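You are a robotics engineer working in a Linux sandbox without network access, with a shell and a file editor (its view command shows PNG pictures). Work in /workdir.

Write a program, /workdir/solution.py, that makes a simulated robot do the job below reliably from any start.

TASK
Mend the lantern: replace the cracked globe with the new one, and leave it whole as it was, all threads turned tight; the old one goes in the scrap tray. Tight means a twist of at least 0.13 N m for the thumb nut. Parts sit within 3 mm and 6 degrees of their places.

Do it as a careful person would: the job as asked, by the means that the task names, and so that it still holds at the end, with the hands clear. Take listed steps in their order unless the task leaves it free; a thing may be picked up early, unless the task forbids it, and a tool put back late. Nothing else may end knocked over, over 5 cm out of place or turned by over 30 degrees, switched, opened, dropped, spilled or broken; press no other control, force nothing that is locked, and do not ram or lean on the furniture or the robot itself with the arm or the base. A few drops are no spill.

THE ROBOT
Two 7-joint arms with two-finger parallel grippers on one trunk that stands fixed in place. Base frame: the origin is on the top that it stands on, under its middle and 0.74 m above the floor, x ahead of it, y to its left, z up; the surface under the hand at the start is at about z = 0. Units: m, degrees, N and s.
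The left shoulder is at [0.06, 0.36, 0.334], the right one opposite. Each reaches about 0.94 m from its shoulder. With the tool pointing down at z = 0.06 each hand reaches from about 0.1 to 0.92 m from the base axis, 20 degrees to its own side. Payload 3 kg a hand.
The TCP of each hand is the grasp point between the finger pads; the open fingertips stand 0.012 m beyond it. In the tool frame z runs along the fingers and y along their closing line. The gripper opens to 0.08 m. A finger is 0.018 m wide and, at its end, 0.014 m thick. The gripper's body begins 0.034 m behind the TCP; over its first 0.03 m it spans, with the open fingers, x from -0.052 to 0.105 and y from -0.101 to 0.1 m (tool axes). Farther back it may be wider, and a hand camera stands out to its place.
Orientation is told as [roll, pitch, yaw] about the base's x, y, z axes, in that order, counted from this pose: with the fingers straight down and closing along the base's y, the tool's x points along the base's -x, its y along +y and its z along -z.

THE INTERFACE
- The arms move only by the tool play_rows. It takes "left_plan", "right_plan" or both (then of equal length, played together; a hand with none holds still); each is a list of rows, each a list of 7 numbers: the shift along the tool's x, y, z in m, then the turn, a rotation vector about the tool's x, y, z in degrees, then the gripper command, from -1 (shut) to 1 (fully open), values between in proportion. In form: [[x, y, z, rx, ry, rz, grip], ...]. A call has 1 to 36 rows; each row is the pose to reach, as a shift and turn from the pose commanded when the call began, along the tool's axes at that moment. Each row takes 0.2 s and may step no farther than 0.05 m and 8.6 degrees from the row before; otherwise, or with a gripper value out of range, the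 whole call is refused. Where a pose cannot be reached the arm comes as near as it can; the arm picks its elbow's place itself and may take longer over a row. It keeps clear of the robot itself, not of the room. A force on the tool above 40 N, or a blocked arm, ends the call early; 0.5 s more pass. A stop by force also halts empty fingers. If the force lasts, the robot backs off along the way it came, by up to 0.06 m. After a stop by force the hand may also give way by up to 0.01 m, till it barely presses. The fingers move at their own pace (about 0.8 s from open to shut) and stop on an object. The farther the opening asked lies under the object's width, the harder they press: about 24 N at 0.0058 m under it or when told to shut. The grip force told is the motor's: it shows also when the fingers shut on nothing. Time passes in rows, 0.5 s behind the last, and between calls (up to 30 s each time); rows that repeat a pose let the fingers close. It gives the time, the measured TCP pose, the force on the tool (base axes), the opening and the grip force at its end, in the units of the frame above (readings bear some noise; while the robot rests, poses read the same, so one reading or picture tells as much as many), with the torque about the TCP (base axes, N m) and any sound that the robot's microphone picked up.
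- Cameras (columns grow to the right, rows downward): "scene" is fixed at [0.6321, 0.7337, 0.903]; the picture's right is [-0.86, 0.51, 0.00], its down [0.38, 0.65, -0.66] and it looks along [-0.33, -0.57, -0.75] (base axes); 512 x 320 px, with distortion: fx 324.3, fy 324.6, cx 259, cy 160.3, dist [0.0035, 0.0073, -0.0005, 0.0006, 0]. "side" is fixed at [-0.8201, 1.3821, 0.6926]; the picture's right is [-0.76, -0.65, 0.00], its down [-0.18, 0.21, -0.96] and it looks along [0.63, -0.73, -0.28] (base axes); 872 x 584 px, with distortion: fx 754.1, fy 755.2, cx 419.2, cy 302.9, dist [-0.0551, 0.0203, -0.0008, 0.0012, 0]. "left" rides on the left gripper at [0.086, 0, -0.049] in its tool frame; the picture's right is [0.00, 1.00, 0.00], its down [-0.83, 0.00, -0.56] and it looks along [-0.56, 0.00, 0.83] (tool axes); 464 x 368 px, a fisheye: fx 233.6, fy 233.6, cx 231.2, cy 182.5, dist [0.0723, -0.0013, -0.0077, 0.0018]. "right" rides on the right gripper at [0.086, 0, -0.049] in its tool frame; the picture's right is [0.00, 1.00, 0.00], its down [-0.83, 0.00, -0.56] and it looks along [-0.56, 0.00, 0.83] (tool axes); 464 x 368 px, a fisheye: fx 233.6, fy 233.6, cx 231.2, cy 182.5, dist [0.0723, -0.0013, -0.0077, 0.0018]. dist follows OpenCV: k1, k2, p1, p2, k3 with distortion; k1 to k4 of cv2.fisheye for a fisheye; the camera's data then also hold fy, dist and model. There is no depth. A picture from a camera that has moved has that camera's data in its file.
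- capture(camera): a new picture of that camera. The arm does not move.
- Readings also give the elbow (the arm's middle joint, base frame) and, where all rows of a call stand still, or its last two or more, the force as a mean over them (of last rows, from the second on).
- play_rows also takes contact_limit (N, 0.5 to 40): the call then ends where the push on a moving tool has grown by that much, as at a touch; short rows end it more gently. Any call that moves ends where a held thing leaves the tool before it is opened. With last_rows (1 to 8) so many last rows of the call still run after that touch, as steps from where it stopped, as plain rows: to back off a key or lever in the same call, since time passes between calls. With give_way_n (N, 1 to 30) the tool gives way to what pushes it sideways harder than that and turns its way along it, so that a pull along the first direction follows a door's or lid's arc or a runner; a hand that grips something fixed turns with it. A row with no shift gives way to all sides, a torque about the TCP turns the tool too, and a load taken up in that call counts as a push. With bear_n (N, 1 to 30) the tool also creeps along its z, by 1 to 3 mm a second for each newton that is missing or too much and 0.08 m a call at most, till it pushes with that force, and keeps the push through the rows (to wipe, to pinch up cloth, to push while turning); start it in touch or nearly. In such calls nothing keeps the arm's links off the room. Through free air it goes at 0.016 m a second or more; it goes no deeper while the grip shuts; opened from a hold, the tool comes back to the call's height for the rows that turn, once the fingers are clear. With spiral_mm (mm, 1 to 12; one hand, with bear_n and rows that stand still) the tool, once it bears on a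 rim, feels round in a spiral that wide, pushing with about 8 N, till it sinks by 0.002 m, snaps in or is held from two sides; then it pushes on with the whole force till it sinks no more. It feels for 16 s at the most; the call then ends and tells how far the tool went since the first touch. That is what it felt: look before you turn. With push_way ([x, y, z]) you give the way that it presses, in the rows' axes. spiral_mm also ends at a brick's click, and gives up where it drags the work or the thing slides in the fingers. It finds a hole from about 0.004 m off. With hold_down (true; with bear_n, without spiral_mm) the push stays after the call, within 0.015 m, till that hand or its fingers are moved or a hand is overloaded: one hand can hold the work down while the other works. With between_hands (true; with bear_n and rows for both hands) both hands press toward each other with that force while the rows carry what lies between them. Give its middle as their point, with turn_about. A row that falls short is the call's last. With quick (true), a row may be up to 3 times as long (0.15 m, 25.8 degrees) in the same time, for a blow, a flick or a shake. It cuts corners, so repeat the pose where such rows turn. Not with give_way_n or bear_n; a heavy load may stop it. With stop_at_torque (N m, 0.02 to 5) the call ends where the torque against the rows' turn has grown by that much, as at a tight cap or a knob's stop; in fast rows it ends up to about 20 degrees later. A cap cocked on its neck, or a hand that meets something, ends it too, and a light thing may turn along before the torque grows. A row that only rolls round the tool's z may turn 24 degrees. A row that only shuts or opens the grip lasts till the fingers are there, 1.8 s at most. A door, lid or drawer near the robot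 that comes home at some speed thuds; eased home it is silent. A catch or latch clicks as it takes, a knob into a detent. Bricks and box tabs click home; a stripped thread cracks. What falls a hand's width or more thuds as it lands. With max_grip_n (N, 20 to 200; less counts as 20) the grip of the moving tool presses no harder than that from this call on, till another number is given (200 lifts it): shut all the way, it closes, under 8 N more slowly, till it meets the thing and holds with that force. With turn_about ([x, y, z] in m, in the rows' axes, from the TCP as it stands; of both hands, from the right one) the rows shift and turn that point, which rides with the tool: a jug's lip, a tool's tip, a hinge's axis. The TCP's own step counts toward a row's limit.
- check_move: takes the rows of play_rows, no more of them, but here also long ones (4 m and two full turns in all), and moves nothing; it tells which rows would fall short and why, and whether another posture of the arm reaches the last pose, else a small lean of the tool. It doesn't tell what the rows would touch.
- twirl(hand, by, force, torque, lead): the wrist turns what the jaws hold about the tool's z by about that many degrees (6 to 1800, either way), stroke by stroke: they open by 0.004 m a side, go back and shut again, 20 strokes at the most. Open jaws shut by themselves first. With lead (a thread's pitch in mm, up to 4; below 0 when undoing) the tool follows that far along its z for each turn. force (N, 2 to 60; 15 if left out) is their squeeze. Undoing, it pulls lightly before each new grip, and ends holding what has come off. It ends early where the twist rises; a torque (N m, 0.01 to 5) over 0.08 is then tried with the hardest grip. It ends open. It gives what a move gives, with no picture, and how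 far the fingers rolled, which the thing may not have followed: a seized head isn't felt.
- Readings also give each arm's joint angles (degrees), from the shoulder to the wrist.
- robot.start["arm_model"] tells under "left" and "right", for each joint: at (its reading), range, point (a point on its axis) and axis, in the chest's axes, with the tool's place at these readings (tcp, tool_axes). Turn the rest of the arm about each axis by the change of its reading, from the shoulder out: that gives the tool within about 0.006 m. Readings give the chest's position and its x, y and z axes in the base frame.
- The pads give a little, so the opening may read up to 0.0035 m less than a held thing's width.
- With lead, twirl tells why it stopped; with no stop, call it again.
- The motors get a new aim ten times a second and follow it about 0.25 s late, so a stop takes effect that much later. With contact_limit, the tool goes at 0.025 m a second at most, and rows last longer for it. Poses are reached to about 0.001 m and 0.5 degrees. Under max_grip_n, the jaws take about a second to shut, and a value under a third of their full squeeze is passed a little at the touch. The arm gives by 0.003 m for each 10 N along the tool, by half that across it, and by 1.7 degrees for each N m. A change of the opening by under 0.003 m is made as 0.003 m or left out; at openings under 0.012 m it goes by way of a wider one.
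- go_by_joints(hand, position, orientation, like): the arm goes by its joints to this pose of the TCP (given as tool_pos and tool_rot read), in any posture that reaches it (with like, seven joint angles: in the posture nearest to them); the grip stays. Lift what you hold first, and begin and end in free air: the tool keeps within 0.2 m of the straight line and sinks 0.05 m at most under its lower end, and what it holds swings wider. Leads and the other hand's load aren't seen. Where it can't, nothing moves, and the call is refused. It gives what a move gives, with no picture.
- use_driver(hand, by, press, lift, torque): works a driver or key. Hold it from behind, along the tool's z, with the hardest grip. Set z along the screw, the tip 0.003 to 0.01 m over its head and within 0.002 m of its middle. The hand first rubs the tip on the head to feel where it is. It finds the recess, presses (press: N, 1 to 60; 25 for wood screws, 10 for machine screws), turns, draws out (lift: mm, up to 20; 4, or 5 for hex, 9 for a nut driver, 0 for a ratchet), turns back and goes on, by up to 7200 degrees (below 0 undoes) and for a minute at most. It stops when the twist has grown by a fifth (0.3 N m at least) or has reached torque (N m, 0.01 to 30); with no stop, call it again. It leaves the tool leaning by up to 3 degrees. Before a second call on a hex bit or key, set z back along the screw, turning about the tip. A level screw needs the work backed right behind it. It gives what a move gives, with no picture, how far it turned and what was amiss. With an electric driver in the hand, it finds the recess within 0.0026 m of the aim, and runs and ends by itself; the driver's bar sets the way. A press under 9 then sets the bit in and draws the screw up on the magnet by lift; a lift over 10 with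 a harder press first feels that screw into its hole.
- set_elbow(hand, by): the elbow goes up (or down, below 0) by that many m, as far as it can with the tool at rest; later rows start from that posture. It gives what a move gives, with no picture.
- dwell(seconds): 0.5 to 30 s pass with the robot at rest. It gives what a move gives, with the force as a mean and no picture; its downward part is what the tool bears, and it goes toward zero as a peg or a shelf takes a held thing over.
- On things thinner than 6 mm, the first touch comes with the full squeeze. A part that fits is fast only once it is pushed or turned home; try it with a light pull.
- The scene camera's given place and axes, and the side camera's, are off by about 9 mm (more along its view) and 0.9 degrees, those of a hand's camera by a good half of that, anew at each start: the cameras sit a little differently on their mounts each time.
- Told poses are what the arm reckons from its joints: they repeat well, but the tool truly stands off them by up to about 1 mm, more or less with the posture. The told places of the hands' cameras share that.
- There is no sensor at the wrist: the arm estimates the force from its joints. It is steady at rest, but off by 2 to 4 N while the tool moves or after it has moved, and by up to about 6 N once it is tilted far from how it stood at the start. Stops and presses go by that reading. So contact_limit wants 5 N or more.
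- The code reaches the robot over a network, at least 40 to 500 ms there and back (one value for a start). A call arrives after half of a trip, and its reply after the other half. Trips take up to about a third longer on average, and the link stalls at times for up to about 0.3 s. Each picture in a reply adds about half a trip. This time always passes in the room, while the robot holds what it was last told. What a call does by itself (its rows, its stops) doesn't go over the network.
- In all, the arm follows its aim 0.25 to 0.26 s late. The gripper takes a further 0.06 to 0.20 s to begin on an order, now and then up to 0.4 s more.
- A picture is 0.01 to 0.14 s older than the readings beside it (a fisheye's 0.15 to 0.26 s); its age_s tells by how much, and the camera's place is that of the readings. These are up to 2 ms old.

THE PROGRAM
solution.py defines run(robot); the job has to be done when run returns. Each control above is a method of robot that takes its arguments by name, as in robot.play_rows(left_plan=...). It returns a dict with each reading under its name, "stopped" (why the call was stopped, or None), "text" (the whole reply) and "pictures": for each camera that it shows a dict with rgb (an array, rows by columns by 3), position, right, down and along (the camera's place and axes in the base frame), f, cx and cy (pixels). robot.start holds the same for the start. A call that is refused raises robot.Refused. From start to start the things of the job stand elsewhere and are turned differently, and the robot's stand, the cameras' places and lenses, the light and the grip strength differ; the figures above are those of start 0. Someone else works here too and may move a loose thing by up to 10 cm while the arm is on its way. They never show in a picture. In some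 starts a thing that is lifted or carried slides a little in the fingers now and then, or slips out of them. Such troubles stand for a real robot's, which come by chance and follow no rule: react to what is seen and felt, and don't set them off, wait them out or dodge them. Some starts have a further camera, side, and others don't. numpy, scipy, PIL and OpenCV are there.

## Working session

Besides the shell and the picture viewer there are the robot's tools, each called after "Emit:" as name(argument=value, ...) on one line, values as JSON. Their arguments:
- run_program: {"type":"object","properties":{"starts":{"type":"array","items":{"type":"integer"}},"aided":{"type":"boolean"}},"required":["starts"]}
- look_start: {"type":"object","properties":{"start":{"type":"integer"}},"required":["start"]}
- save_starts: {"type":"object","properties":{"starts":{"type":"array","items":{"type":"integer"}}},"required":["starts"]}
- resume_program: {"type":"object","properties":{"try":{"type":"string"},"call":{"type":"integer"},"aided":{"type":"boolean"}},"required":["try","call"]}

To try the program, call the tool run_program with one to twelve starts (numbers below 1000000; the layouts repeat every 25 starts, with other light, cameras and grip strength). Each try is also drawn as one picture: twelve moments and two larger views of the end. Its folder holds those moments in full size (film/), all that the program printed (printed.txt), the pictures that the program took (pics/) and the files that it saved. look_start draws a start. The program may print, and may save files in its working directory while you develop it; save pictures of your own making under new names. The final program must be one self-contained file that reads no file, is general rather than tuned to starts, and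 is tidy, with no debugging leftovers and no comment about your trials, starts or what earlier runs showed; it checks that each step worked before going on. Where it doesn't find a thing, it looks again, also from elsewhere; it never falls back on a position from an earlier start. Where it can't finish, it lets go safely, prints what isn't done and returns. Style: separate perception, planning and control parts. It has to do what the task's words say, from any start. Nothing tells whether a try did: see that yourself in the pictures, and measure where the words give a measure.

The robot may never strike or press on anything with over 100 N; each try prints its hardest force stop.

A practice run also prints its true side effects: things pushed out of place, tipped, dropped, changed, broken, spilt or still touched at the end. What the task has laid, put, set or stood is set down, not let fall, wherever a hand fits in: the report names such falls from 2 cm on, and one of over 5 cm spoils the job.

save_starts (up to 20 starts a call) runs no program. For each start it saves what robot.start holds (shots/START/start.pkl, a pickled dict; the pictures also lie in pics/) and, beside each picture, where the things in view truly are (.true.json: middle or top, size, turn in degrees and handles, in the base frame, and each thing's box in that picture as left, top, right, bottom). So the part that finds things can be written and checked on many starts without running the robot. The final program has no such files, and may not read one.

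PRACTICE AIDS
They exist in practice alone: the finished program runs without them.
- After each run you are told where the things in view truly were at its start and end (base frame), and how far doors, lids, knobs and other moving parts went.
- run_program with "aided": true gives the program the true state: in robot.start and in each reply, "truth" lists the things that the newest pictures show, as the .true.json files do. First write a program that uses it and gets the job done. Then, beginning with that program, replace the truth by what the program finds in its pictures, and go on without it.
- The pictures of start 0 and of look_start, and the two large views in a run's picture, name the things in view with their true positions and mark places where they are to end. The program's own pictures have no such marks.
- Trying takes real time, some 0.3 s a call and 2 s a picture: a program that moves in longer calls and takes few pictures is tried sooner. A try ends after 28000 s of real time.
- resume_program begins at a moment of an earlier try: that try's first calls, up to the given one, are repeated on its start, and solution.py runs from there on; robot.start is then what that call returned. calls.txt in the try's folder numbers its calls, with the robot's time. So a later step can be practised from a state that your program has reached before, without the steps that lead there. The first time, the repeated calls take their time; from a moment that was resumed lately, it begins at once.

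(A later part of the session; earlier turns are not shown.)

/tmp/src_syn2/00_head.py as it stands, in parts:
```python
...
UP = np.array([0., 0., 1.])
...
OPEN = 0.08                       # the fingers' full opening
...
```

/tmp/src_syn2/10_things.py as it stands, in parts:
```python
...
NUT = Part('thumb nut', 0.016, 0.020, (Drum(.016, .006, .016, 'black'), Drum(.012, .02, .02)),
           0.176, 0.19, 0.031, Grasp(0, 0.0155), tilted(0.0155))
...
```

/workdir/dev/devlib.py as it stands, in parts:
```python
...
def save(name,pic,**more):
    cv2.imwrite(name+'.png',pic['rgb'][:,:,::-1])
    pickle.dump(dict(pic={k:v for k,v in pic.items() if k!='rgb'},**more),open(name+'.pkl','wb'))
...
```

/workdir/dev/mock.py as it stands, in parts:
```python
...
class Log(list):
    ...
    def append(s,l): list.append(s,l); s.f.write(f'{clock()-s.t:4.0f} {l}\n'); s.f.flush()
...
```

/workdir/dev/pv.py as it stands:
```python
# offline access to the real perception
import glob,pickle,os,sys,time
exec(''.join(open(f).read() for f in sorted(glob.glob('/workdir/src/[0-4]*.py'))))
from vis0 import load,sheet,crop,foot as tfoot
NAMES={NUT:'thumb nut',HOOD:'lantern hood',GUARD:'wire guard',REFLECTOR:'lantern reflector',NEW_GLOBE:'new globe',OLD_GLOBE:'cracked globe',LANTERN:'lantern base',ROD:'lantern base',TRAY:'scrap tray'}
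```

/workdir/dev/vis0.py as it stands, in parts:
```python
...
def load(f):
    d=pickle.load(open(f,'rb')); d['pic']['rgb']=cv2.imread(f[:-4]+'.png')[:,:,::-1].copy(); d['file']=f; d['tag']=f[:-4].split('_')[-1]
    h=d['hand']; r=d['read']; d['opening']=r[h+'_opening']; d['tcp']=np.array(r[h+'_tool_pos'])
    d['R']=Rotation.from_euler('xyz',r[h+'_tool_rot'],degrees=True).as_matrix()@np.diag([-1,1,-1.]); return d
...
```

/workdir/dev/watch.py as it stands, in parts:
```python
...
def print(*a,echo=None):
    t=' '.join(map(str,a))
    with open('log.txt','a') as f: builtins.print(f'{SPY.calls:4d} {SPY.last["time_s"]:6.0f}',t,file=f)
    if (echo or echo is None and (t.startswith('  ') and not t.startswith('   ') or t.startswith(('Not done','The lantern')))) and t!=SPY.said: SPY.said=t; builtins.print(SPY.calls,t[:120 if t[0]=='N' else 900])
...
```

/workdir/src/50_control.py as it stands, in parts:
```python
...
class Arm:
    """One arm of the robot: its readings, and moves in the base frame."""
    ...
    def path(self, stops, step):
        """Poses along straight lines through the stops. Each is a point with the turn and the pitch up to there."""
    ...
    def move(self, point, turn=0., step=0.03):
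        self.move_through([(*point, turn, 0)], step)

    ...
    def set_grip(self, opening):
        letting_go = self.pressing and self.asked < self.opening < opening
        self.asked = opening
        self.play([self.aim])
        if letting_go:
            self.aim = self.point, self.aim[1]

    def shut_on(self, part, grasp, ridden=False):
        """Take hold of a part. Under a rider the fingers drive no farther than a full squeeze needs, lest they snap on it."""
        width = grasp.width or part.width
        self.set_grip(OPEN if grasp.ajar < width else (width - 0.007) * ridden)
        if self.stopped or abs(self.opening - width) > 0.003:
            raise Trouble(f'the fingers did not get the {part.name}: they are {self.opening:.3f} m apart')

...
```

```bash
cd /workdir; cat src/20_kinematics.py
```

```text
# ---------------------------------------------------------------- kinematics

# The left arm is the mirror image of the right one, so one chain serves for both.
MIRROR = {'left': np.array([1., -1., 1.]), 'right': np.array([1., 1., 1.])}
ARM_FOOT = np.array([0.06, -0.36, 0.])
LINKS = ((0, 0.334, 0), (0, 0, -1), (0, 0.316, 1), (0.0825, 0, 1),
         (-0.0825, 0.384, -1), (0, 0, 1), (0.088, 0, 1), (0, 0.207, 0))   # length, offset, twist
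JOINT_SIGN = np.array([1., 1., 1., -1., 1., -1., 1.])
JOINT_ZERO = np.array([0., 0., 0., 0., 0., 180., 45.])
JOINT_MIN = np.array([-164., -99., -164., 6., -164., -33., -209.])
JOINT_MAX = np.array([164., 99., 164., 174., 164., 179., 119.])
REST = np.array([-90., 11., 0., 99., 0., 116., 0.])
FINGERS_DOWN = np.diag([-1., 1., -1.])

# Balls that cover the arm: link, place in the link's frame, radius. Link 7 is the tool.
BALLS = np.array(
    [(0, 0, 0, -0.17, .065), (0, 0, 0, -0.11, .062), (0, 0, -0.03, -0.04, .06), (0, 0, -0.075, 0, .062),
     (1, 0, 0, 0.075, .062), (1, 0, 0, 0.02, .06), (1, 0, -0.06, 0.03, .06), (1, 0, -0.12, 0, .06),
     (1, 0, -0.17, 0, .06), (2, 0, 0, -0.11, .06), (2, 0, 0, -0.06, .06), (2, 0.04, 0.03, -0.02, .055),
     (2, 0.0825, 0.06, 0, .058), (2, 0.0825, 0.02, 0, .056), (3, 0, 0, 0.06, .058), (3, 0, 0, 0.02, .056),
     (3, -0.04, 0.03, 0.03, .055), (3, -0.0825, 0.06, 0, .058), (3, -0.0825, 0.11, 0, .058),
     (4, 0, 0, -0.23, .058), (4, 0, 0.03, -0.19, .05), (4, 0, 0.06, -0.15, .042), (4, 0, 0.08, -0.10, .038),
     (4, 0, 0.085, -0.055, .042), (4, 0, 0.082, 0, .054), (4, 0, 0.03, 0, .052), (5, 0, 0, 0.003, .054),
     (5, 0.045, 0, 0, .047), (5, 0.088, 0.042, 0, .05), (5, 0.088, -0.01, 0, .05),
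     (6, 0, 0, 0.075, .05), (6, 0.045, 0.045, 0.085, .03), (6, 0.06, 0.06, 0.085, .022)]
    + [(7, 0, y, z, .034) for y in (-0.071, -0.036, 0, 0.036, 0.071) for z in (-0.064, -0.09)]
    + [(7, 0.086, 0, -0.056, .024), (7, 0.05, 0, -0.08, .018), (7, -0.036, 0, -0.062, .024)]
    + [(7, 0, y, z, r) for s in (-1, 1) for y, z, r in ((s * 0.047, 0.002, .013), (s * 0.062, -0.02, .016))])
BALL_LINK = BALLS[:, 0].astype(int)
BALL_RADIUS = BALLS[:, 4]
# The trunk, with the room that the robot keeps round it, as rounded blocks:
# back, front, middle (of |y|), half width, rounding, top.
TRUNK = ((-0.005, -0.005, 0, 0, 0.053, 0.08), (-0.095, 0.06, 0, 0.026, 0.008, 0.102),
         (-0.07, 0.06, 0.36, 0.075, 0.02, 0.025), (-0.025, 0.06, 0.36, 0, 0.08, 0.04),
         (-0.02, 0.06, 0.36, 0, 0.068, 0.10), (0.06, 0.06, 0.36, 0, 0.092, 0.17))


def level(heading):
    """The level unit vector with this heading."""
    a = np.radians(heading)
    return np.stack([np.cos(a), np.sin(a), np.zeros_like(a)], -1)


def wrapped(angle):
    return (angle + 180) % 360 - 180


def tool_axes(heading, tilt):
    """The tool with its fingers tilted toward the heading and its camera on the upper, far side."""
    ahead, t = level(heading), np.radians(tilt)[..., None]
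    x, z = np.cos(t) * ahead + np.sin(t) * UP, np.sin(t) * ahead - np.cos(t) * UP
    return np.stack([x, np.cross(z, x), z], -1)


def heading_of(axes):
    return np.degrees(np.arctan2(axes[0, 1], -axes[1, 1]))


def tilt_of(axes):
    return np.degrees(np.arctan2(axes[2, 0], -axes[2, 2]))


def link_frames(joints):
    """Origins (n, 8, 3) and axes (n, 8, 3, 3) of the right arm's links and tool."""
    angles = np.radians(np.atleast_2d(joints) * JOINT_SIGN + JOINT_ZERO)
    angles = np.column_stack([angles, np.full(len(angles), np.radians(135.))])
    cos, sin = np.cos(angles)[:, :, None], np.sin(angles)[:, :, None]
    origins, axes = np.empty((len(angles), 8, 3)), np.empty((len(angles), 8, 3, 3))
    origin, (x, y, z) = ARM_FOOT, np.eye(3)
    for i, (length, offset, twist) in enumerate(LINKS):
        if twist:
            y, z = twist * z, -twist * y
        origin = origin + length * x + offset * z
        x, y = cos[:, i] * x + sin[:, i] * y, cos[:, i] * y - sin[:, i] * x
        origins[:, i], axes[:, i, :, 0], axes[:, i, :, 1], axes[:, i, :, 2] = origin, x, y, z
    return origins, axes


def tool_pose(hand, joints):
    """The TCP and the tool's axes in one posture."""
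    origins, axes = link_frames(joints)
    m = MIRROR[hand]
    return origins[0, 7] * m, axes[0, 7] * np.outer(m, m)


def arm_balls(hand, joints):
    """The middles of the balls that cover the arm (n, k, 3), and the TCP (n, 3)."""
    origins, axes = link_frames(joints)
    balls = [origins[:, i, None] + (axes[:, i] @ BALLS[BALL_LINK == i, 1:4].T).transpose(0, 2, 1) for i in range(8)]
    return np.concatenate(balls, 1) * MIRROR[hand], origins[:, 7] * MIRROR[hand]


def solve_ik(hand, joints, position, axes, rounds):
    """Steps of least joint motion toward tool poses, as the arm itself takes them.

    Gives the postures, what they miss the poses by, and how freely the tool can move there.
    """
    m = MIRROR[hand]
    position, axes = position * m, axes * np.outer(m, m)
    for left in range(rounds, -1, -1):
        origins, frames = link_frames(joints)
        twist = np.cross(frames[:, 7], axes, axis=-2).sum(-1) / 2
        error = np.concatenate([position - origins[:, 7], 0.3 * twist], 1)
        spin = frames[:, :7, :, 2] * JOINT_SIGN[:, None]
        jacobian = np.concatenate([np.cross(spin, origins[:, 7:] - origins[:, :7]), 0.3 * spin], 2)
        gram = jacobian.transpose(0, 2, 1) @ jacobian
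        if not left:
            miss = np.linalg.norm(position - origins[:, 7], axis=1) + 0.1 * np.linalg.norm(frames[:, 7] - axes, axis=(1, 2))
            return joints, miss, np.sqrt(np.abs(np.linalg.det(gram))) / 0.027
        step = np.degrees(jacobian @ np.linalg.solve(gram + 2e-5 * np.eye(6), error[:, :, None]))[:, :, 0]
        step *= np.minimum(1, 30 / (1e-9 + np.abs(step).max(1)))[:, None]
        joints = np.clip(joints + step, JOINT_MIN, JOINT_MAX)


def joint_room(joints):
    """How far the joints are from their nearest limit."""
    return np.minimum(joints - JOINT_MIN, JOINT_MAX - joints).min(-1)


def trunk_distance(points):
    """Distance of points from the camera pole and the arms' feet."""
    x, y, z = np.moveaxis(points, -1, 0)
    distance = np.hypot(x + 0.02 + 0.17 * np.maximum(z - 0.1, 0), y) - 0.026
    for back, front, middle, half_width, rounding, top in TRUNK:
        across = np.hypot(x - np.clip(x, back, front), np.maximum(np.abs(np.abs(y) - middle) - half_width, 0)) - rounding
        distance = np.minimum(distance, np.hypot(np.maximum(across, 0), np.maximum(z - top, 0)))
    return distance
```

```bash
cd /workdir; cat src/10_things.py | head -120
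```

```text
# ---------------------------------------------------------------- the things

@dataclass(frozen=True)
class Grasp:
    tilt: float        # of the fingers from straight down
    height: float      # of the TCP over the part's foot
    short: float = 0.  # how far the TCP stays short of the part's axis
    spin: float = None   # for a part that lies: the hand's heading from that of its axis
    put: 'Grasp' = None  # and what the grasp has become when the part is set down
    width: float = None  # between the pads, where that is not the part's usual one
    ajar: float = OPEN   # the opening before the grasp; if under the width, the fingers hold by pressing outward


@dataclass(frozen=True)
class Drum:
    """An upright cylinder in a thing's shape. One without height is a ring."""
    radius: float
    bottom: float
    top: float
    colour: str = ''   # none for a ring or hole that hides nothing
    edged: bool = True
    offset: tuple = (0., 0., 0.)


@dataclass(frozen=True, eq=False)
class Part:
    name: str
    radius: float
    height: float
    shape: tuple
    seat: float = 0.        # height of its foot in the lantern
    meets: float = 0.       # and where, on its way down, it first needs to be in line
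    width: float = 0.       # between the pads
    fit: Grasp = None       # the grasp that passes it over the rod
    loose: tuple = ()       # grasps that serve away from the rod

    def middle(self, lean):
        """The height of the part's middle when it rests with its axis leaning so far from upright."""
        sin, cos = np.abs(np.sin(np.radians(lean))), np.cos(np.radians(lean))
        rims = [(drum.radius, height) for drum in self.shape for height in (drum.bottom, drum.top)] + [(0, 0)]
        return np.max([radius * sin + (self.height / 2 - height) * cos for radius, height in rims], 0)


def tilted(height):
    """Grasps from above, the straightest first."""
    return tuple(Grasp(tilt, height, 0.002 * (tilt > 30)) for tilt in (0, 20, -25, 40))


TRAY_FLOOR = 0.004
LEAD = 0.00125 / 360    # how far the nut rises for each degree
THREAD = 2160.          # the turn from the thread's start to the nut's seat
NUT = Part('thumb nut', 0.016, 0.020, (Drum(.016, .006, .016, 'black'), Drum(.012, .02, .02)),
           0.176, 0.19, 0.031, Grasp(0, 0.0155), tilted(0.0155))
HOOD = Part('hood', 0.046, 0.036,
            (Drum(.046, .002, .006, 'green'), Drum(.018, .02, .034, 'green'), Drum(.016, .036, .036), Drum(.0043, .036, .036)),
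            0.140, 0.183, 0.0355, Grasp(0, 0.034), tilted(0.035))
GUARD = Part('guard', 0.0375, 0.097,
             (Drum(.0128, .085, .097, 'pale'), Drum(.0043, .097, .097),
              *(Drum(radius, height, height) for radius in (.033, .036) for height in (.003, .045))),
             0.052, 0.106, 0.0253, Grasp(75, 0.101, 0.002), tilted(0.104))
REFLECTOR = Part('reflector', 0.029, 0.021,
                 (Drum(.0288, .0093, .0093, 'pale'), Drum(.0108, .012, .021, 'pale'), Drum(.0045, .021, .021)),
                 0.115, 0.19, 0.0215, Grasp(75, 0.023, 0.002), (Grasp(0, 0.023),))
NEW_GLOBE = Part('new globe', 0.028, 0.070, (Drum(.0281, 0, .07, 'glass'), Drum(.0255, .07, .07)),
                 0.052, 0.062, 0.0555, Grasp(75, 0.053, 0.003), tilted(0.057))
GLOBE_RIM = (Drum(.0281, .07, .07), Drum(.0255, .07, .07))    # all of the clear globe that shows before the lantern
OLD_GLOBE = replace(NEW_GLOBE, name='cracked globe', shape=(Drum(.0281, 0, .07, 'amber'), Drum(.0255, .07, .07)))
LANTERN = Part('lantern', 0.05, 0.06, (Drum(.0443, .002, .04, 'green'), Drum(.0405, .049, .049), Drum(.0213, .0595, .0595)))
ROD = Part('rod', 0.006, 0.19, (Drum(.0035, .112, .19),))
TRAY = Part('tray', 0.088, 0.035, (Drum(.08, .033, .033, 'red', False),))
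WHOLE = (LANTERN, ROD, OLD_GLOBE, REFLECTOR, GUARD, HOOD, NUT)    # the lantern as it is found


@dataclass(frozen=True)
class Fall:
    """How a part lies when it has fallen over."""
    lean: float     # of its axis from upright
    looks: Part
    rights: tuple   # grasps that stand it up, or from which the other hand can take it by its top
    shifts: tuple   # grasps that only move it to where there is more room


def on_its_side(part, shape, lean, pinches, spins, height, **jaws):
    """The fall of a part that one hand can stand up. A pinch is a height along its axis and a tilt of the fingers.

    With the fingers closing along its axis, at this height over the table, the part can only be shifted.
    """
    def grasp(pinch, tilt, angle):
        up, (a, t) = pinch - part.height / 2, np.radians([angle, tilt])
        return Grasp(tilt, part.middle(angle) + up * np.cos(a) + 0.003 * np.cos(t), 0.003 * np.sin(t) - up * np.sin(a))

    def grasps(to):
        return tuple(replace(grasp(pinch, tilt, lean), spin=spin, put=grasp(pinch, tilt + lean - to, to))
                     for pinch, tilt in pinches for spin in spins)

    along = (Grasp(tilt, height, **jaws) for tilt in (0, 20, 35))
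    along = tuple(replace(grasp, spin=spin, put=grasp) for grasp in along for spin in (-90, 90))
    return Fall(lean, replace(part, shape=shape), grasps(0), grasps(lean)[:len(spins)] + along)


def on_its_top(part, shape, grasps, **jaws):
    """The fall of a part that lands upside down, where it shows this shape."""
    grasps = tuple(replace(grasp, put=replace(grasp, **jaws), **jaws) for grasp in grasps)
    return Fall(180, replace(part, shape=shape), grasps[:1], grasps)


CAGE = (Drum(.0128, .097, .097), Drum(.034, 0, .004), Drum(.034, .0415, .0455), Drum(.002, .005, .08, 'table', False),
        *(Drum(.002, .002, .082, offset=(x, y, 0)) for x in (-.025, .025) for y in (-.025, .025)))
ASKEW_GRASPS = tuple(Grasp(0, 0.0255, spin=spin) for spin in (0, 180))    # of a leaning reflector, across its lean
GLOBE_PINCHES = ((0.052, -15), (0.058, -5), (0.058, -23))
FALLS = {NEW_GLOBE: on_its_side(NEW_GLOBE, (Drum(.0281, 0, .07, 'pale'),), 90, GLOBE_PINCHES, (0, 180), 0.052, width=0.069),
         OLD_GLOBE: on_its_side(OLD_GLOBE, OLD_GLOBE.shape[:1], 90, GLOBE_PINCHES, (0, 180), 0.052, width=0.069),
         GUARD: on_its_side(GUARD, CAGE, 105, ((0.099, -20),), (0,), 0.066, width=0.0037, ajar=0.035),
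         HOOD: on_its_top(HOOD, (Drum(.046, .001, .001), Drum(.018, .009, .009), Drum(.0043, .009, .009),
                                 Drum(.04, .0091, .036, 'green', False)), (Grasp(0, 0.0445),), width=0.058, ajar=0.047),
         REFLECTOR: on_its_top(REFLECTOR, (Drum(.021, 0, 0, 'pale'), Drum(.0045, 0, 0), Drum(.0238, .0085, .0085),
                                           Drum(.0288, .0093, .0093, 'pale'), Drum(.0108, .021, .021)),
                               tilted(0.019), width=0.0565),
         NUT: on_its_top(NUT, (Drum(.005, 0, 0), Drum(.009, 0, .006, 'black'), *NUT.shape), NUT.loose)}
```

```bash
cd /workdir; ls runs | grep -i "start\(8\|33\|108\|133\|208\|308\|1008\|1033\)$"; ls runs/068_start1033/pics | wc -l; tail -5 runs/068_start1033/calls.txt; ls runs/068_start1033/pics | tail -4; ls dev | tr '\n' ' '
```

```text
020_start8
027_start8
032_start8
044_start133
056_start308
058_start1008
068_start1033
320
1112 1635.7 s play_rows
1113 1638.6 s go_by_joints
1114 1641.1 s go_by_joints
1115 1643.6 s go_by_joints
1116 1645.3 s go_by_joints
985_right.json
985_right.png
994_right.json
994_right.png
a_.py aided.py b_.py base.py bench.py cal1.py cal2.py col.py data.py dbg.py devlib.py drop.py e1.py e10.py e11.py e12.py e13.py e14.py e2.py e3.py e4.py e5.py e6.py e60.py e61.py e62.py e63.py e64.py e7.py e70.py e71.py e72.py e73.py e8.py e9.py f1.py f2.py f3.py f4.py f5.py f6.py fall.py feas.py find.pkl fing.pkl fing0.py fing1.py fing2.py fing3.py fing4.py fing5.py fingfit.pkl g1.py g2.py kin.py lay.py lay2.py m2.py maps.pkl mkmaps.py mock.py mod1.py mont.py mounts0.pkl mounts1.pkl mounts2.pkl ov.py ov2.py ov3.py prof.py pv.py rebuild.py rng.py roll7.py runbench.sh s1.py shapes0.py sub.py sum.sh t_col.py t_fall.py t_find.py t_find2.py t_held.py t_map.py t_map0.py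 t_mount.py t_paper.py t_reg.py t_ring.py t_ring2.py t_shape.py t_top.py terms.py tight.py tt.py tw.pkl tw.py tw2.py v73.sh vis0.py w2.py w3.py walk.py watch.py wayd.py z.py zoom.py 
```

```bash
cd /workdir; cat runs/068_start1033/pics/994_right.json | head -c 700; echo; cat dev/walk.py | head -40; cat dev/watch.py | head -70
```

```text
{"position": [0.0447, 0.1296, 0.2411], "right": [-0.9844, -0.1759, -0.0038], "down": [-0.147, 0.8107, 0.5666], "along": [-0.0965, 0.5583, -0.824], "f": 233.6, "cx": 231.2, "cy": 182.5, "fy": 233.6, "dist": [0.0723, -0.0013, -0.0077, 0.0018], "model": "fisheye", "age_s": 0.161}
from pv import *
for run in sorted(glob.glob(f'../runs/{sys.argv[1]}_*')):
    last=None; out=[]
    for f in sorted(glob.glob(run+'/p*_stroke.pkl')):
        d=pickle.load(open(f,'rb')); n=int(os.path.basename(f)[1:4]); t=d['truth']['thumb nut']; b=d['truth']['lantern base']
        if last is None or n>last+6: out.append([])
        out[-1].append((*t['centre'][:2],b['yaw'],d['hand'][0],d['read'][d['hand']+'_tool_pos'][:2])); last=n
    print(run[8:])
    for o in out:
        a=np.array([x[:3] for x in o]); e=np.array([x[4] for x in o])[1:]-a[:-1,:2]
        print('  ',o[0][3],len(o),'step mm',' '.join(f'{x:.0f}' for x in np.linalg.norm(np.diff(a[:,:2],axis=0),axis=1)*1e3),'| total',((a[-1,:2]-a[0,:2])*1e3).round(),'yaw',round(wrapped(a[-1,2]-a[0,2])),'tcp-true',(e.mean(0)*1e3).round(1),(e.std(0)*1e3).round(1))
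# dev harness: the real program, with a log that compares its estimates with the truth (when aided)
import pickle,builtins,traceback
SPY=None
def print(*a,echo=None):
    t=' '.join(map(str,a))
    with open('log.txt','a') as f: builtins.print(f'{SPY.calls:4d} {SPY.last["time_s"]:6.0f}',t,file=f)
    if (echo or echo is None and (t.startswith('  ') and not t.startswith('   ') or t.startswith(('Not done','The lantern')))) and t!=SPY.said: SPY.said=t; builtins.print(SPY.calls,t[:120 if t[0]=='N' else 900])
NAMES={'thumb nut':'thumb nut','hood':'lantern hood','guard':'wire guard','reflector':'lantern reflector','new globe':'new globe','cracked globe':'cracked globe','lantern':'lantern base','rod':'lantern base','tray':'scrap tray'}
class Spy:
    def __init__(s,robot):
        s.r=robot; s.Refused=robot.Refused; s.start=s.last=robot.start; s.truth={}; s.seen=set(); s.n=s.calls=0; s.job=None; s.file=s.said=''; s.note(robot.start)
    def note(s,rep):
        t=rep.get('truth')
        if t:
            t=t['things'] if isinstance(t,dict) else t; s.seen={x['name'] for x in t}
            for x in t: s.truth[x['name']]=x
            if 'lamp scrap' in s.truth: s.truth['scrap tray']=dict(centre=s.truth['lamp scrap']['top'])
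    def __getattr__(s,name):
        def f(**kw):
            s.calls+=1; rep=getattr(s.r,name)(**kw); s.note(rep)
            if rep.get('stopped'): print('      [stop]',name,rep['stopped'][:110])
            if rep.get('heard'): print('      [heard]',rep['heard'])
            if name=='capture':
                c=kw['camera']; s.n+=1; fs=[x.name for x in traceback.extract_stack()]; H=s.job.handler
                tag=next((t for t,k in(('survey','look_round'),('seek','look_down'),('held','right_load'),('lift','draw_off'),('left','leave'),('look','approach'),('stroke','wind_up'),('base','close_in')) if k in fs),'x')
                s.file=f'p{s.n:03d}_{c[0]}_{tag}'; pic=rep['pictures'][c]; cv2.imwrite(s.file+'.png',pic['rgb'][:,:,::-1])
                meta=dict(feet={k.name:v for k,v in H.world.feet.items()},part=H.load and H.load.part.name,load=H.load and {k.name:v+H.load.foot() for k,v in H.load.stack.items()})
                pickle.dump(dict(pic={k:v for k,v in pic.items() if k!='rgb'},truth=dict(s.truth),seen=s.seen,hand=c,meta=meta,read={k:v for k,v in s.last.items() if k not in('pictures','truth','text','arm_model')}),open(s.file+'.pkl','wb'))
                for p,g in H.world.feet.items():
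                    f=true_foot(p); t=s.truth.get(NAMES[p.name],{})
                    if f is not None and NAMES[p.name] in s.seen and p is not ROD and (np.linalg.norm(f-g)>(.012 if p is TRAY else .007) or t.get('tilt',0)>2): print('      [truth]',s.file,p.name,'off',mm(f-g),'tilt',t.get('tilt'))
            else: s.last=rep
            return rep
        return f
def mm(v): return (np.asarray(v)*1e3).round(1).tolist()
def true_foot(part):
    t=SPY.truth.get(NAMES[part.name])
    if t is None: return None
    c=np.array(t['centre'],float)
    if part is TRAY: return c*LEVEL
    if part in(LANTERN,ROD):
        a=np.radians(t['yaw']); return np.array([c[0]-.003*np.cos(a),c[1]-.003*np.sin(a),0])
    return c-part.height/2*UP
def wrap(cls,name,after,before=None):
    old=getattr(cls,name)
    def new(s,*a,**k):
        b=before and before(s,*a,**k); r=old(s,*a,**k); after(s,r,b,*a,**k); return r
    setattr(cls,name,new)
def yaws():
    T=SPY.truth
    return f"base {T['lantern base']['yaw']} nut {T['thumb nut']['yaw']} rel {(T['thumb nut']['yaw']-T['lantern base']['yaw'])%360} z {T['thumb nut']['centre'][2]}" if 'thumb nut' in T and 'lantern base' in T else ''
_find=Sight.find
def find(views,stack,shifts,others=(),grain='fine'):
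    r=_find(views,stack,shifts,others,grain); p=min(stack,key=lambda p:stack[p][2]); f=true_foot(p); top=max(stack,key=lambda q:stack[q][2]+q.height*(q is not ROD))
    print('      find',SPY.file,p.name,len(stack),*(['NONE'] if r is None else ['shift',mm(r),'q',match(views,stack,r[None],grain)[0].round(2),'top',match(views,stack,r[None],grain,top)[0].round(2),'err',f is not None and mm((stack[p]+r-f)[:2])])); return r
Sight.find=staticmethod(find)
_hold=Sight.hold
def hold(view,stack):
    r=_hold(view,stack); p=next(iter(stack)); f=true_foot(p)
    print('      hold',SPY.file,p.name,mm(r[0]),'lean',round(r[1],1),'true',f is not None and (mm(f-stack[p]),SPY.truth[NAMES[p.name]]['tilt'])); return r
Sight.hold=staticmethod(hold)
wrap(Handler,'approach',lambda *a:0,lambda s,part,plan:print('    ',plan.hand,'tilt',plan.grasp.tilt,'hd',plan.heading,'goal',plan.goal is not None and plan.goal.round(2),'merit',round(plan.merit,1)))
wrap(Handler,'sink',lambda s,r,b,goal,meeting:print('      sink gap',mm(r),'off',mm(s.load.foot()-goal),'force',s.load.arm.force))
wrap(Handler,'carry',lambda *a:0,lambda s,way:print('     carry height',way['height'],'turn',way['turn'],'goal',way['goal'].round(3)))
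wrap(Handler,'recover',lambda s,r,b:print('     recovered; missing',[p.name for p in s.missing],'load',s.load and s.load.part.name))
import sys
wrap(Handler,'recover',lambda *a:0,lambda s:sys.exc_info()[0] not in (None,Trouble) and print('CRASH',traceback.format_exc()[-700:],echo=True))
def dump_way(s,r,b,goals,turns):
    if r is None and len(goals):
        a=s.load.arm; W=s.world; n=lambda d:{k.name:v for k,v in d.items()}
```

```bash
cd /workdir/dev; cat > creep.py <<'E'
# lantern creep, read from the hand camera's places in the strokes
import sys,glob,json,os,numpy as np
def tcps(run):
    out=[]
    for f in glob.glob(run+'/pics/*.json'):
        b=os.path.basename(f)
        if 'true' in b or not ('left' in b or 'right' in b): continue
        d=json.load(open(f)); r,dn,al=(np.array(d[k]) for k in('right','down','along'))
        x=-.83*dn-.56*al; z=-.56*dn+.83*al
        p=np.array(d['position'])-.086*x+.049*z
        if z[2]<-.995 and .185<p[2]<.203: out.append((int(b.split('_')[0]),b.split('_')[1][0],p,np.degrees(np.arctan2(x[1],x[0]))))
    return sorted(out,key=lambda e:e[0])
if __name__=='__main__':
  for run in sorted(glob.glob(f'../runs/{sys.argv[1]}')):
    T=tcps(run); groups=[]
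    for e in T:
        if not groups or e[0]>groups[-1][-1][0]+40: groups.append([])
        groups[-1].append(e)
    print(run[8:],end=' ')
    for g in groups:
        P=np.array([e[2][:2] for e in g])*1e3
        if len(g)<4: continue
        print('|',g[0][1],len(g),(P[-1]-P[0]).round().astype(int),'max',np.linalg.norm(P-P[0],axis=1).max().round(),end=' ')
        if len(sys.argv)>2: print('\n',' '.join(f'{a:.0f},{b:.0f}' for a,b in P-T[0][2][:2]*1e3))
    print()
E
python3 creep.py '068_start1033' v; python3 creep.py '068_start1024' v;  python3 creep.py '06[78]_*'
```

```text
068_start1033 | r 51 [ 2 -1] max 3.0 
 0,0 -0,-0 1,-0 0,0 2,1 2,-1 2,-1 2,-2 2,-1 2,-1 3,-1 2,-1 2,-1 3,-2 2,-2 2,-1 2,-1 2,-1 2,-0 2,-1 2,-2 2,-1 2,-1 2,-1 2,-2 2,-1 2,-1 2,-1 2,-2 2,-1 2,-1 1,-0 3,-2 1,-1 2,-1 2,-1 2,-1 2,-2 3,-1 2,-1 2,-1 2,-1 3,-1 3,-1 3,-1 2,-1 2,-0 2,-1 2,-1 2,-0 2,-1
| r 53 [7 8] max 11.0 
 4,-1 3,-1 4,-1 4,-2 3,-0 4,-1 4,-1 5,-1 4,1 3,0 4,1 4,0 3,1 4,1 4,1 4,1 4,1 5,2 4,0 4,1 5,1 5,1 5,1 4,1 5,2 5,1 6,2 5,2 5,3 6,2 5,2 5,3 5,3 5,3 5,3 5,3 6,4 5,3 5,3 6,3 5,3 6,3 6,3 5,3 5,3 6,3 5,3 6,3 9,4 11,6 10,6 12,7 12,7

068_start1024 | r 19 [ 1 11] max 11.0 
 0,0 1,-0 4,1 3,1 4,3 4,3 4,5 3,6 1,8 1,10 1,9 1,10 2,9 1,10 -0,9 1,10 1,10 1,10 1,11
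| r 23 [-7 14] max 15.0 
 -4,15 -4,15 -6,16 -6,17 -8,18 -9,20 -11,20 -11,24 -11,22 -11,24 -11,26 -10,26 -10,27 -10,26 -10,26 -10,26 -10,26 -12,27 -12,27 -12,28 -11,28 -11,29 -11,29

067_start1012 | r 17 [-4  3] max 6.0 | r 24 [-8  2] max 8.0 
067_start1013 | r 17 [0 1] max 2.0 | r 23 [-3  0] max 3.0 
067_start1014 | r 17 [-9  2] max 11.0 | r 21 [-1 -1] max 2.0 
067_start1015 | r 35 [1 6] max 7.0 | r 46 [0 2] max 2.0 
067_start1016 | l 17 [4 4] max 5.0 | l 23 [ 0 -1] max 2.0 
067_start1017 | r 17 [5 1] max 5.0 | r 23 [-3  8] max 9.0 
067_start1018 | r 22 [-1  8] max 8.0 | r 28 [-2  1] max 3.0 
067_start1019 | r 38 [4 0] max 4.0 | r 42 [4 7] max 9.0 
067_start1020 | l 17 [1 0] max 3.0 | l 23 [ 0 -1] max 3.0 
067_start1021 | l 28 [0 2] max 4.0 | l 30 [-2  1] max 2.0 
067_start1022 | r 17 [0 3] max 3.0 | r 21 [-5  4] max 8.0 
067_start1023 | l 17 [3 0] max 4.0 | l 25 [14  1] max 14.0 
068_start1024 | r 19 [ 1 11] max 11.0 | r 23 [-7 14] max 15.0 
068_start1025 | l 17 [0 1] max 2.0 | l 20 [-3  0] max 4.0 
068_start1026 | r 17 [4 0] max 5.0 | r 23 [-1 10] max 10.0 
068_start1027 | l 18 [2 6] max 8.0 | l 22 [-3 -2] max 3.0 
068_start1028 | r 24 [-2 -4] max 4.0 | r 23 [ 6 -1] max 6.0 
068_start1029 | l 19 [ 4 -3] max 5.0 | l 25 [7 4] max 8.0 
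068_start1030 | r 17 [0 1] max 4.0 | r 26 [-12   7] max 14.0 
068_start1031 | r 17 [4 2] max 5.0 | r 22 [2 5] max 6.0 
068_start1032 | l 38 [-1  3] max 4.0 | l 43 [-7 -3] max 7.0 
068_start1033 | r 51 [ 2 -1] max 3.0 | r 53 [7 8] max 11.0 
068_start1034 | r 17 [ 0 -1] max 2.0 | r 22 [ 0 -1] max 3.0 
068_start1035 | r 17 [-2  6] max 7.0 | r 21 [0 2] max 2.0 
```

```bash
cd /workdir; tail -18 runs/068_start1033/calls.txt | tr '\n' ';'; echo; cat build.sh; cat > dev/e80.py <<'E'

def run(robot):
    arm=Arm(robot,'right'); arm.asked=arm.opening
    say=lambda t:print(t,arm.point,'F',arm.force,'T',arm.torque,'open',arm.opening,arm.stopped)
    say('start')
    p0=arm.aim[0]
    arm.shut_on(NUT,NUT.fit); say('shut')
    for k in range(1,5):
        arm.move(p0+.002*k*UP,step=.002); say(f'up {2*k}')
    goal=p0+np.array([-.008,-.012,0])
    arm.move(goal+.008*UP,step=.004); say('across')
    arm.move(goal,step=.002); say('down')
    arm.set_grip(OPEN); say('open')
    arm.move(goal+.06*UP)
E
./build.sh dev/e80.py
```

```text
1099 1618.5 s play_rows;1100 1620.3 s play_rows;1101 1620.9 s capture;1102 1622.8 s play_rows;1103 1623.8 s play_rows;1104 1625.7 s play_rows;1105 1626.7 s play_rows;1106 1627.9 s play_rows;1107 1629.5 s play_rows;1108 1630.5 s play_rows;1109 1631.8 s play_rows;1110 1633.4 s play_rows;1111 1634.0 s capture;1112 1635.7 s play_rows;1113 1638.6 s go_by_joints;1114 1641.1 s go_by_joints;1115 1643.6 s go_by_joints;1116 1645.3 s go_by_joints;
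#!/bin/bash
# build.sh [dev files...] -> solution.py
cd /workdir; cat src/*.py "$@" > solution.py
```

Emit:
resume_program(try="068_start1033", call=1108)

```text
start 1033: the program ran to its end; ended at 1643 s after 9 calls; force stops 0; side effects: none; picture: runs/069_start1033/film.png
truly, at the start (base frame, m): lantern base middle [0.022, 0.207, 0.095], turned -79.0 degrees; new globe middle [0.184, 0.235, 0.035], turned 46.0 degrees; wire guard middle [0.022, 0.21, 0.101], turned -79.0 degrees; lantern hood middle [0.022, 0.21, 0.158], turned -79.0 degrees; thumb nut middle [0.022, 0.21, 0.186], turned -79.0 degrees; cracked globe middle [0.022, 0.21, 0.087], turned -79.0 degrees; lamp scrap top [0.175, 0.032, 0.004], turned -174.0 degrees; leaflet middle [0.407, 0.547, 0.133], turned -78.0 degrees; spare globes box middle [0.55, 0.0, 0.045], turned -89.0 degrees; lamp cells box middle [0.55, -0.24, 0.035], turned -92.0 degrees
truly, at the end (base frame, m): lantern base middle [0.028, 0.203, 0.095], turned -88.0 degrees; new globe middle [0.028, 0.206, 0.087], turned -22.0 degrees; wire guard middle [0.028, 0.206, 0.1], turned 177.0 degrees; lantern hood middle [0.028, 0.206, 0.158], turned -29.0 degrees; thumb nut middle [0.028, 0.206, 0.186], turned 101.0 degrees; cracked globe middle [0.171, 0.035, 0.039], turned -81.0 degrees; lamp scrap top [0.175, 0.032, 0.004], turned -174.0 degrees; scrap tray middle [0.175, 0.032, 0.018], turned -174.0 degrees
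start [0.0363 0.2195 0.1876] F [-1.  -0.9 -1.1] T [ 0.09 -0.14 -0.03] open 0.0466 False
shut [0.0364 0.2197 0.188 ] F [ 0.2  1.4 -0.1] T [-0.04 -0.03  0.11] open 0.0312 False
up 2 [0.0365 0.2195 0.1881] F [-1.   1.6 -6.8] T [-0.09 -0.08  0.1 ] open 0.0312 False
up 4 [0.0365 0.2193 0.1892] F [ -1.1   0.  -11.4] T [-0.08 -0.15  0.07] open 0.0314 False
up 6 [0.0366 0.2191 0.1911] F [ -1.9  -0.6 -11.6] T [ 0.09 -0.21  0.13] open 0.0314 False
up 8 [0.0365 0.2191 0.1928] F [ -1.5  -0.6 -11.8] T [ 0.03 -0.17 -0.13] open 0.0314 False
across [0.0284 0.2075 0.1958] F [ -0.7  -3.1 -11.6] T [ 0.37  0.   -0.01] open 0.0314 False
down [0.0282 0.2072 0.1882] F [ -1.2  -0.8 -10. ] T [ 0.18 -0.22 -0.02] open 0.0314 False
open [0.0278 0.2076 0.1876] F [-0.7 -1.1 -1. ] T [ 0.07 -0.11 -0.11] open 0.0797 False
```

```bash
cd /workdir; ./build.sh; grep -h "has been moved" runs/*/printed.txt | sed 's/^[0-9 ]*//' | sort | uniq -c; grep -B3 "thumb nut has been moved\|lantern has been moved" runs/0[5-6]*/printed.txt | cut -c1-110 | head -20; cd dev; python3 creep.py 068_start1030 v; python3 - <<'E'
import creep
print([(n,round(h)) for n,_,p,h in creep.tcps('../runs/068_start1030')][17:])
E
sed -n '440,656p' ../runs/068_start1030/calls.txt | grep -v play_rows | awk '{printf "%s:%s:%s ", $1,$2,substr($4,1,1)}'
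```

```text
      7 the cracked globe has been moved
      3 the guard has been moved
      8 the hood has been moved
      2 the lantern has been moved
      4 the new globe has been moved
      8 the thumb nut has been moved
      2 the tray has been moved
runs/055_start312/printed.txt:380   the thumb nut has been moved
--
runs/056_start315/printed.txt:522   the thumb nut has been moved
--
runs/056_start316/printed.txt:392   the thumb nut has been moved
--
runs/061_start413/printed.txt-376   the left hand did not get there: stopped in row 9 (left hand): the held th
runs/061_start413/printed.txt-422   there is no way to move the guard
runs/061_start413/printed.txt:527   the thumb nut has been moved
--
runs/061_start414/printed.txt:398   the thumb nut has been moved
--
runs/067_start1016/printed.txt-put on the guard
runs/067_start1016/printed.txt-put on the hood
runs/067_start1016/printed.txt-put on the thumb nut
runs/067_start1016/printed.txt:  the thumb nut has been moved
runs/067_start1016/printed.txt-put on the thumb nut
runs/067_start1016/printed.txt:  the thumb nut has been moved
068_start1030 | r 17 [0 1] max 4.0 
 0,0 1,1 1,2 1,3 0,4 1,3 1,4 1,4 1,3 1,3 1,2 0,3 0,2 0,3 0,3 1,2 0,1
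| r 26 [-12   7] max 14.0 
 -1,3 -1,4 -1,2 -2,3 -2,3 -2,2 -1,3 -3,3 -2,3 -3,2 -2,2 -2,2 -2,3 -3,3 -3,3 -4,4 -3,4 -3,3 -3,3 -3,4 -9,5 -10,6 -9,8 -10,8 -14,9 -13,10

[(465, 90), (472, 90), (481, 90), (490, 90), (498, 90), (507, 90), (516, 90), (526, 90), (535, 90), (544, 90), (554, 90), (563, 90), (571, 0), (579, -18), (587, -36), (596, -54), (604, -72), (613, 90), (621, 72), (628, 54), (637, 45), (658, -60), (666, -78), (674, -87), (682, -96), (690, -105)]
443:736.9:c 451:748.8:c 460:760.8:c 469:772.0:c 478:784.8:c 487:796.4:c 496:808.5:c 505:820.4:c 514:831.7:c 522:841.0:c 530:849.1:c 538:857.4:c 546:866.1:c 554:874.7:c 563:885.5:c 571:894.3:c 578:902.0:c 586:910.5:c 590:919.0:g 591:920.4:g 592:921.8:g 593:923.6:g 594:925.3:g 595:927.2:g 596:928.8:g 597:930.7:g 598:932.5:g 599:934.3:g 600:936.2:g 601:936.6:c 607:943.4:c 615:951.7:c 622:959.0:c 630:967.6:c 638:976.1:c 649:987.2:c 651:990.6:g 652:992.2:g 653:994.1:g 654:996.0:g 655:998.4:g 656:1000.1:g 
```

```bash
cd /workdir; cat src/33_sight.py; ls runs/068_start1026/pics/*.png | sed 's/.*\///' | sort -n | head -40 | tr '\n' ' '
```

```text
# ---------------------------------------------------------------- perception: finding things

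FOUND = {'fine': 0.35, 'coarse': 0.27}    # least match of a stack, from near and from afar
SHOWN = {NUT: 0.4, HOOD: 0.35, GUARD: 0.3, REFLECTOR: 0.36, NEW_GLOBE: 0.2, OLD_GLOBE: 0.25}    # and of its uppermost part
RESTS = {NUT: 0.33, HOOD: 0.35, GUARD: 0.28, REFLECTOR: 0.38, NEW_GLOBE: 0.35, OLD_GLOBE: 0.4}    # and of one that has fallen
HOLD_SPREAD = np.array([0.002, 0.002, 0.008, 0.12])   # of a held part: ahead, aside, up, lean in radians


def apart(places, others):
    """Which of the places are not taken by the other things, which are listed with their feet."""
    free = np.ones(len(places), bool)
    for thing, foot in others:
        free &= (np.linalg.norm((places - foot)[:, :2], axis=1) > thing.radius + 0.01) | (thing is TRAY)
    return free


def covered(views, area, before=1.):
    """Places in this area of the map where something may have come to stand, since the views show less bare table.

    before is the share of views that showed each cell bare.
    """
    bare, seen = colour_votes(views, 'table', map_points())
    area = area & ndimage.binary_dilation(before * seen - bare > np.maximum(0.3 * before * seen, 0.7), iterations=2)
    places = grid(0.9, 0.005) + [0.3, 0, 0]
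    return places[map_lookup(np.float32(area), places) > 0.5]


class Sight:
    """Finds things in the pictures of the hands' cameras. A stack gives the feet of things that stand on one spot."""

    def __init__(self, pictures):
        """pictures holds, for each hand, some pictures of the table that were taken with open fingers."""
        self.mounts = {hand: find_mount(some) for hand, some in pictures.items()}
        self.hues = {hand: usual_hue([View(picture, self.mounts[hand], OPEN) for picture in some])
                     for hand, some in pictures.items()}

    def view(self, hand, picture, opening=OPEN):
        view = View(picture, self.mounts[hand], opening)
        view.sort_colours(self.hues[hand])
        return view

    @staticmethod
    def find(views, stack, shifts, others=(), grain='fine'):
        """The shift, near one of those given, at which the views show the stack; or None.

        others lists things with their feet, where the stack cannot be.
        """
        shifts = shifts[apart(next(iter(stack.values())) + shifts, others)]
        best, least = None, FOUND[grain] - 0.05 * (GUARD in stack and HOOD not in stack and LANTERN in stack)
        for start in best_guesses(partial(match, views, stack, grain='coarse'), shifts, 0.04 if grain == 'fine' else 0.1)[:4]:
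            shift = climb(lambda moves: match(views, stack, moves, grain) - 0.01 * np.square((moves - start)[:, 2] / 0.002),
                          start, [0.002, 0.002, 0.001], 8, 80)
            score = match(views, stack, shift[None], grain)[0]
            if score > least:
                best, least = shift, score
        return best

    def search(self, views, stack, area, others):
        """The level shift that takes a stack from the origin to where it stands in this area of the map; or None."""
        shift = self.find(views, stack, covered(views, area), others, 'coarse')
        return None if shift is None else shift * LEVEL

    @staticmethod
    def find_fallen(views, part, places, lean, grain):
        """Ways in which the part may rest near these places, with about this lean.

        Each is given as its match and its pose: the place under the part's middle, the heading and lean of its axis.
        """
        def score(poses, grain=grain):
            middles = poses[:, :3] + part.middle(poses[:, 4])[:, None] * UP
            moves = np.column_stack([middles, Rotation.from_euler('ZY', poses[:, 3:], degrees=True).as_rotvec()])
            return match(views, {part: -part.height / 2 * UP}, moves, grain)

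        if not len(places):
            return []
        headings = np.arange(0., 180 if lean == 90 else 360, 10 if lean > 45 else 45) if lean % 180 else [0.]
        guesses = np.concatenate([np.pad(places, ((0, 0), (0, 2))) + [0, 0, 0, heading, lean] for heading in headings])
        spread, found = np.array([0.003, 0.003, 0.001, 5 if lean > 45 else 20, 2 if lean % 180 else 0.1]), []
        for start in best_guesses(partial(score, grain='coarse'), guesses, 0.08)[:8]:
            pose = climb(lambda poses: score(poses) - 0.003 * np.square((poses - start) / spread)[:, [2, 4]].sum(1),
                         start, spread, 8, 100)
            found.append((score(pose[None])[0] / (1.6 if lean == 90 and grain == 'fine' else 1), pose))
        return found

    @staticmethod
    def shows(view, stack, part):
        """Whether this part of the stack is there, and level. The reflector shows better away from the lantern."""
        least = SHOWN[part] + 0.15 * (part is REFLECTOR and LANTERN not in stack)
        return match([view], stack, np.zeros((1, 3)), 'fine', part)[0] > least

    def raised(self, view, stack):
        """Whether the stack has been lifted off the table."""
        shift = self.find([view], stack, np.concatenate([grid(0.004, 0.002) + height * UP for height in (0, 0.006, 0.012)]))
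        return shift is not None and shift[2] > 0.005

    @staticmethod
    def hold(view, stack):
        """How a stack sits in the fingers: its shift from these feet, and its lean about the tool's y."""
        aside = view.tool_axes[:, 1]
        basis = np.zeros((4, 6))
        basis[:3, :3], basis[3, 3:] = (np.cross(UP, aside), aside, UP), aside * (NUT not in stack)

        def score(values, grain='fine'):
            moves = values @ basis + np.pad(view.tcp, (0, 3))
            return match([view], shifted(stack, -view.tcp), moves, grain) - 0.01 * np.square(values / HOLD_SPREAD).sum(1)

        ticks = [-0.003, 0, 0.003], [0.], np.arange(-0.02, 0.005, 0.002), np.radians(np.arange(-18, 19, 6))
        values = np.stack(np.meshgrid(*ticks), -1).reshape(-1, 4)
        starts = np.zeros(4), values[score(values, 'coarse').argmax()]
        values = max((climb(score, start, [0.0012, 0.001, 0.0015, 0.04], 10, 120) for start in starts),
                     key=lambda values: score(values[None])[0])
        return (values @ basis)[:3], np.degrees(values[3]) * (NUT not in stack)


000_left.png 000_right.png 000_scene.png 000_side.png 008_right.png 014_right.png 019_right.png 024_right.png 030_left.png 034_left.png 038_left.png 041_left.png 052_right.png 054_right.png 058_right.png 062_right.png 064_right.png 068_right.png 078_right.png 080_right.png 084_right.png 087_right.png 098_left.png 100_left.png 104_left.png 107_left.png 112_left.png 114_left.png 118_left.png 121_left.png 134_right.png 136_right.png 149_right.png 153_right.png 158_right.png 164_right.png 173_right.png 181_right.png 191_right.png 199_right.png 
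```

```bash
cd /workdir; python3 - <<'E'
from PIL import Image, ImageDraw
r='runs/068_start1026/pics/'
fs=['052_right','054_right','058_right','064_right','068_right','080_right','098_left','100_left','114_left','134_right','136_right','149_right']
W,H=348,276
m=Image.new('RGB',(W*4,H*3))
for i,f in enumerate(fs):
    im=Image.open(r+f+'.png').convert('RGB').resize((W,H)); ImageDraw.Draw(im).text((4,4),f,fill='yellow'); m.paste(im,(i%4*W,i//4*H))
m.save('pics/m1026.png')
E
sed -n '583,602p' runs/068_start1030/calls.txt | tr '\n' ';'; ls runs/068_start1030/film; grep -l "lantern has been moved" runs/*/printed.txt
```

```text
583 907.5 s play_rows;584 908.5 s play_rows;585 910.1 s play_rows;586 910.5 s capture;587 912.1 s play_rows;588 913.3 s play_rows;589 916.7 s play_rows;590 919.0 s go_by_joints;591 920.4 s go_by_joints;592 921.8 s go_by_joints;593 923.6 s go_by_joints;594 925.3 s go_by_joints;595 927.2 s go_by_joints;596 928.8 s go_by_joints;597 930.7 s go_by_joints;598 932.5 s go_by_joints;599 934.3 s go_by_joints;600 936.2 s go_by_joints;601 936.6 s capture;602 937.9 s play_rows;00_0s.png
01_38s.png
02_90s.png
03_130s.png
04_181s.png
05_227s.png
06_319s.png
07_401s.png
08_565s.png
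09_776s.png
10_862s.png
11_1000s.png
runs/028_start11/printed.txt
```

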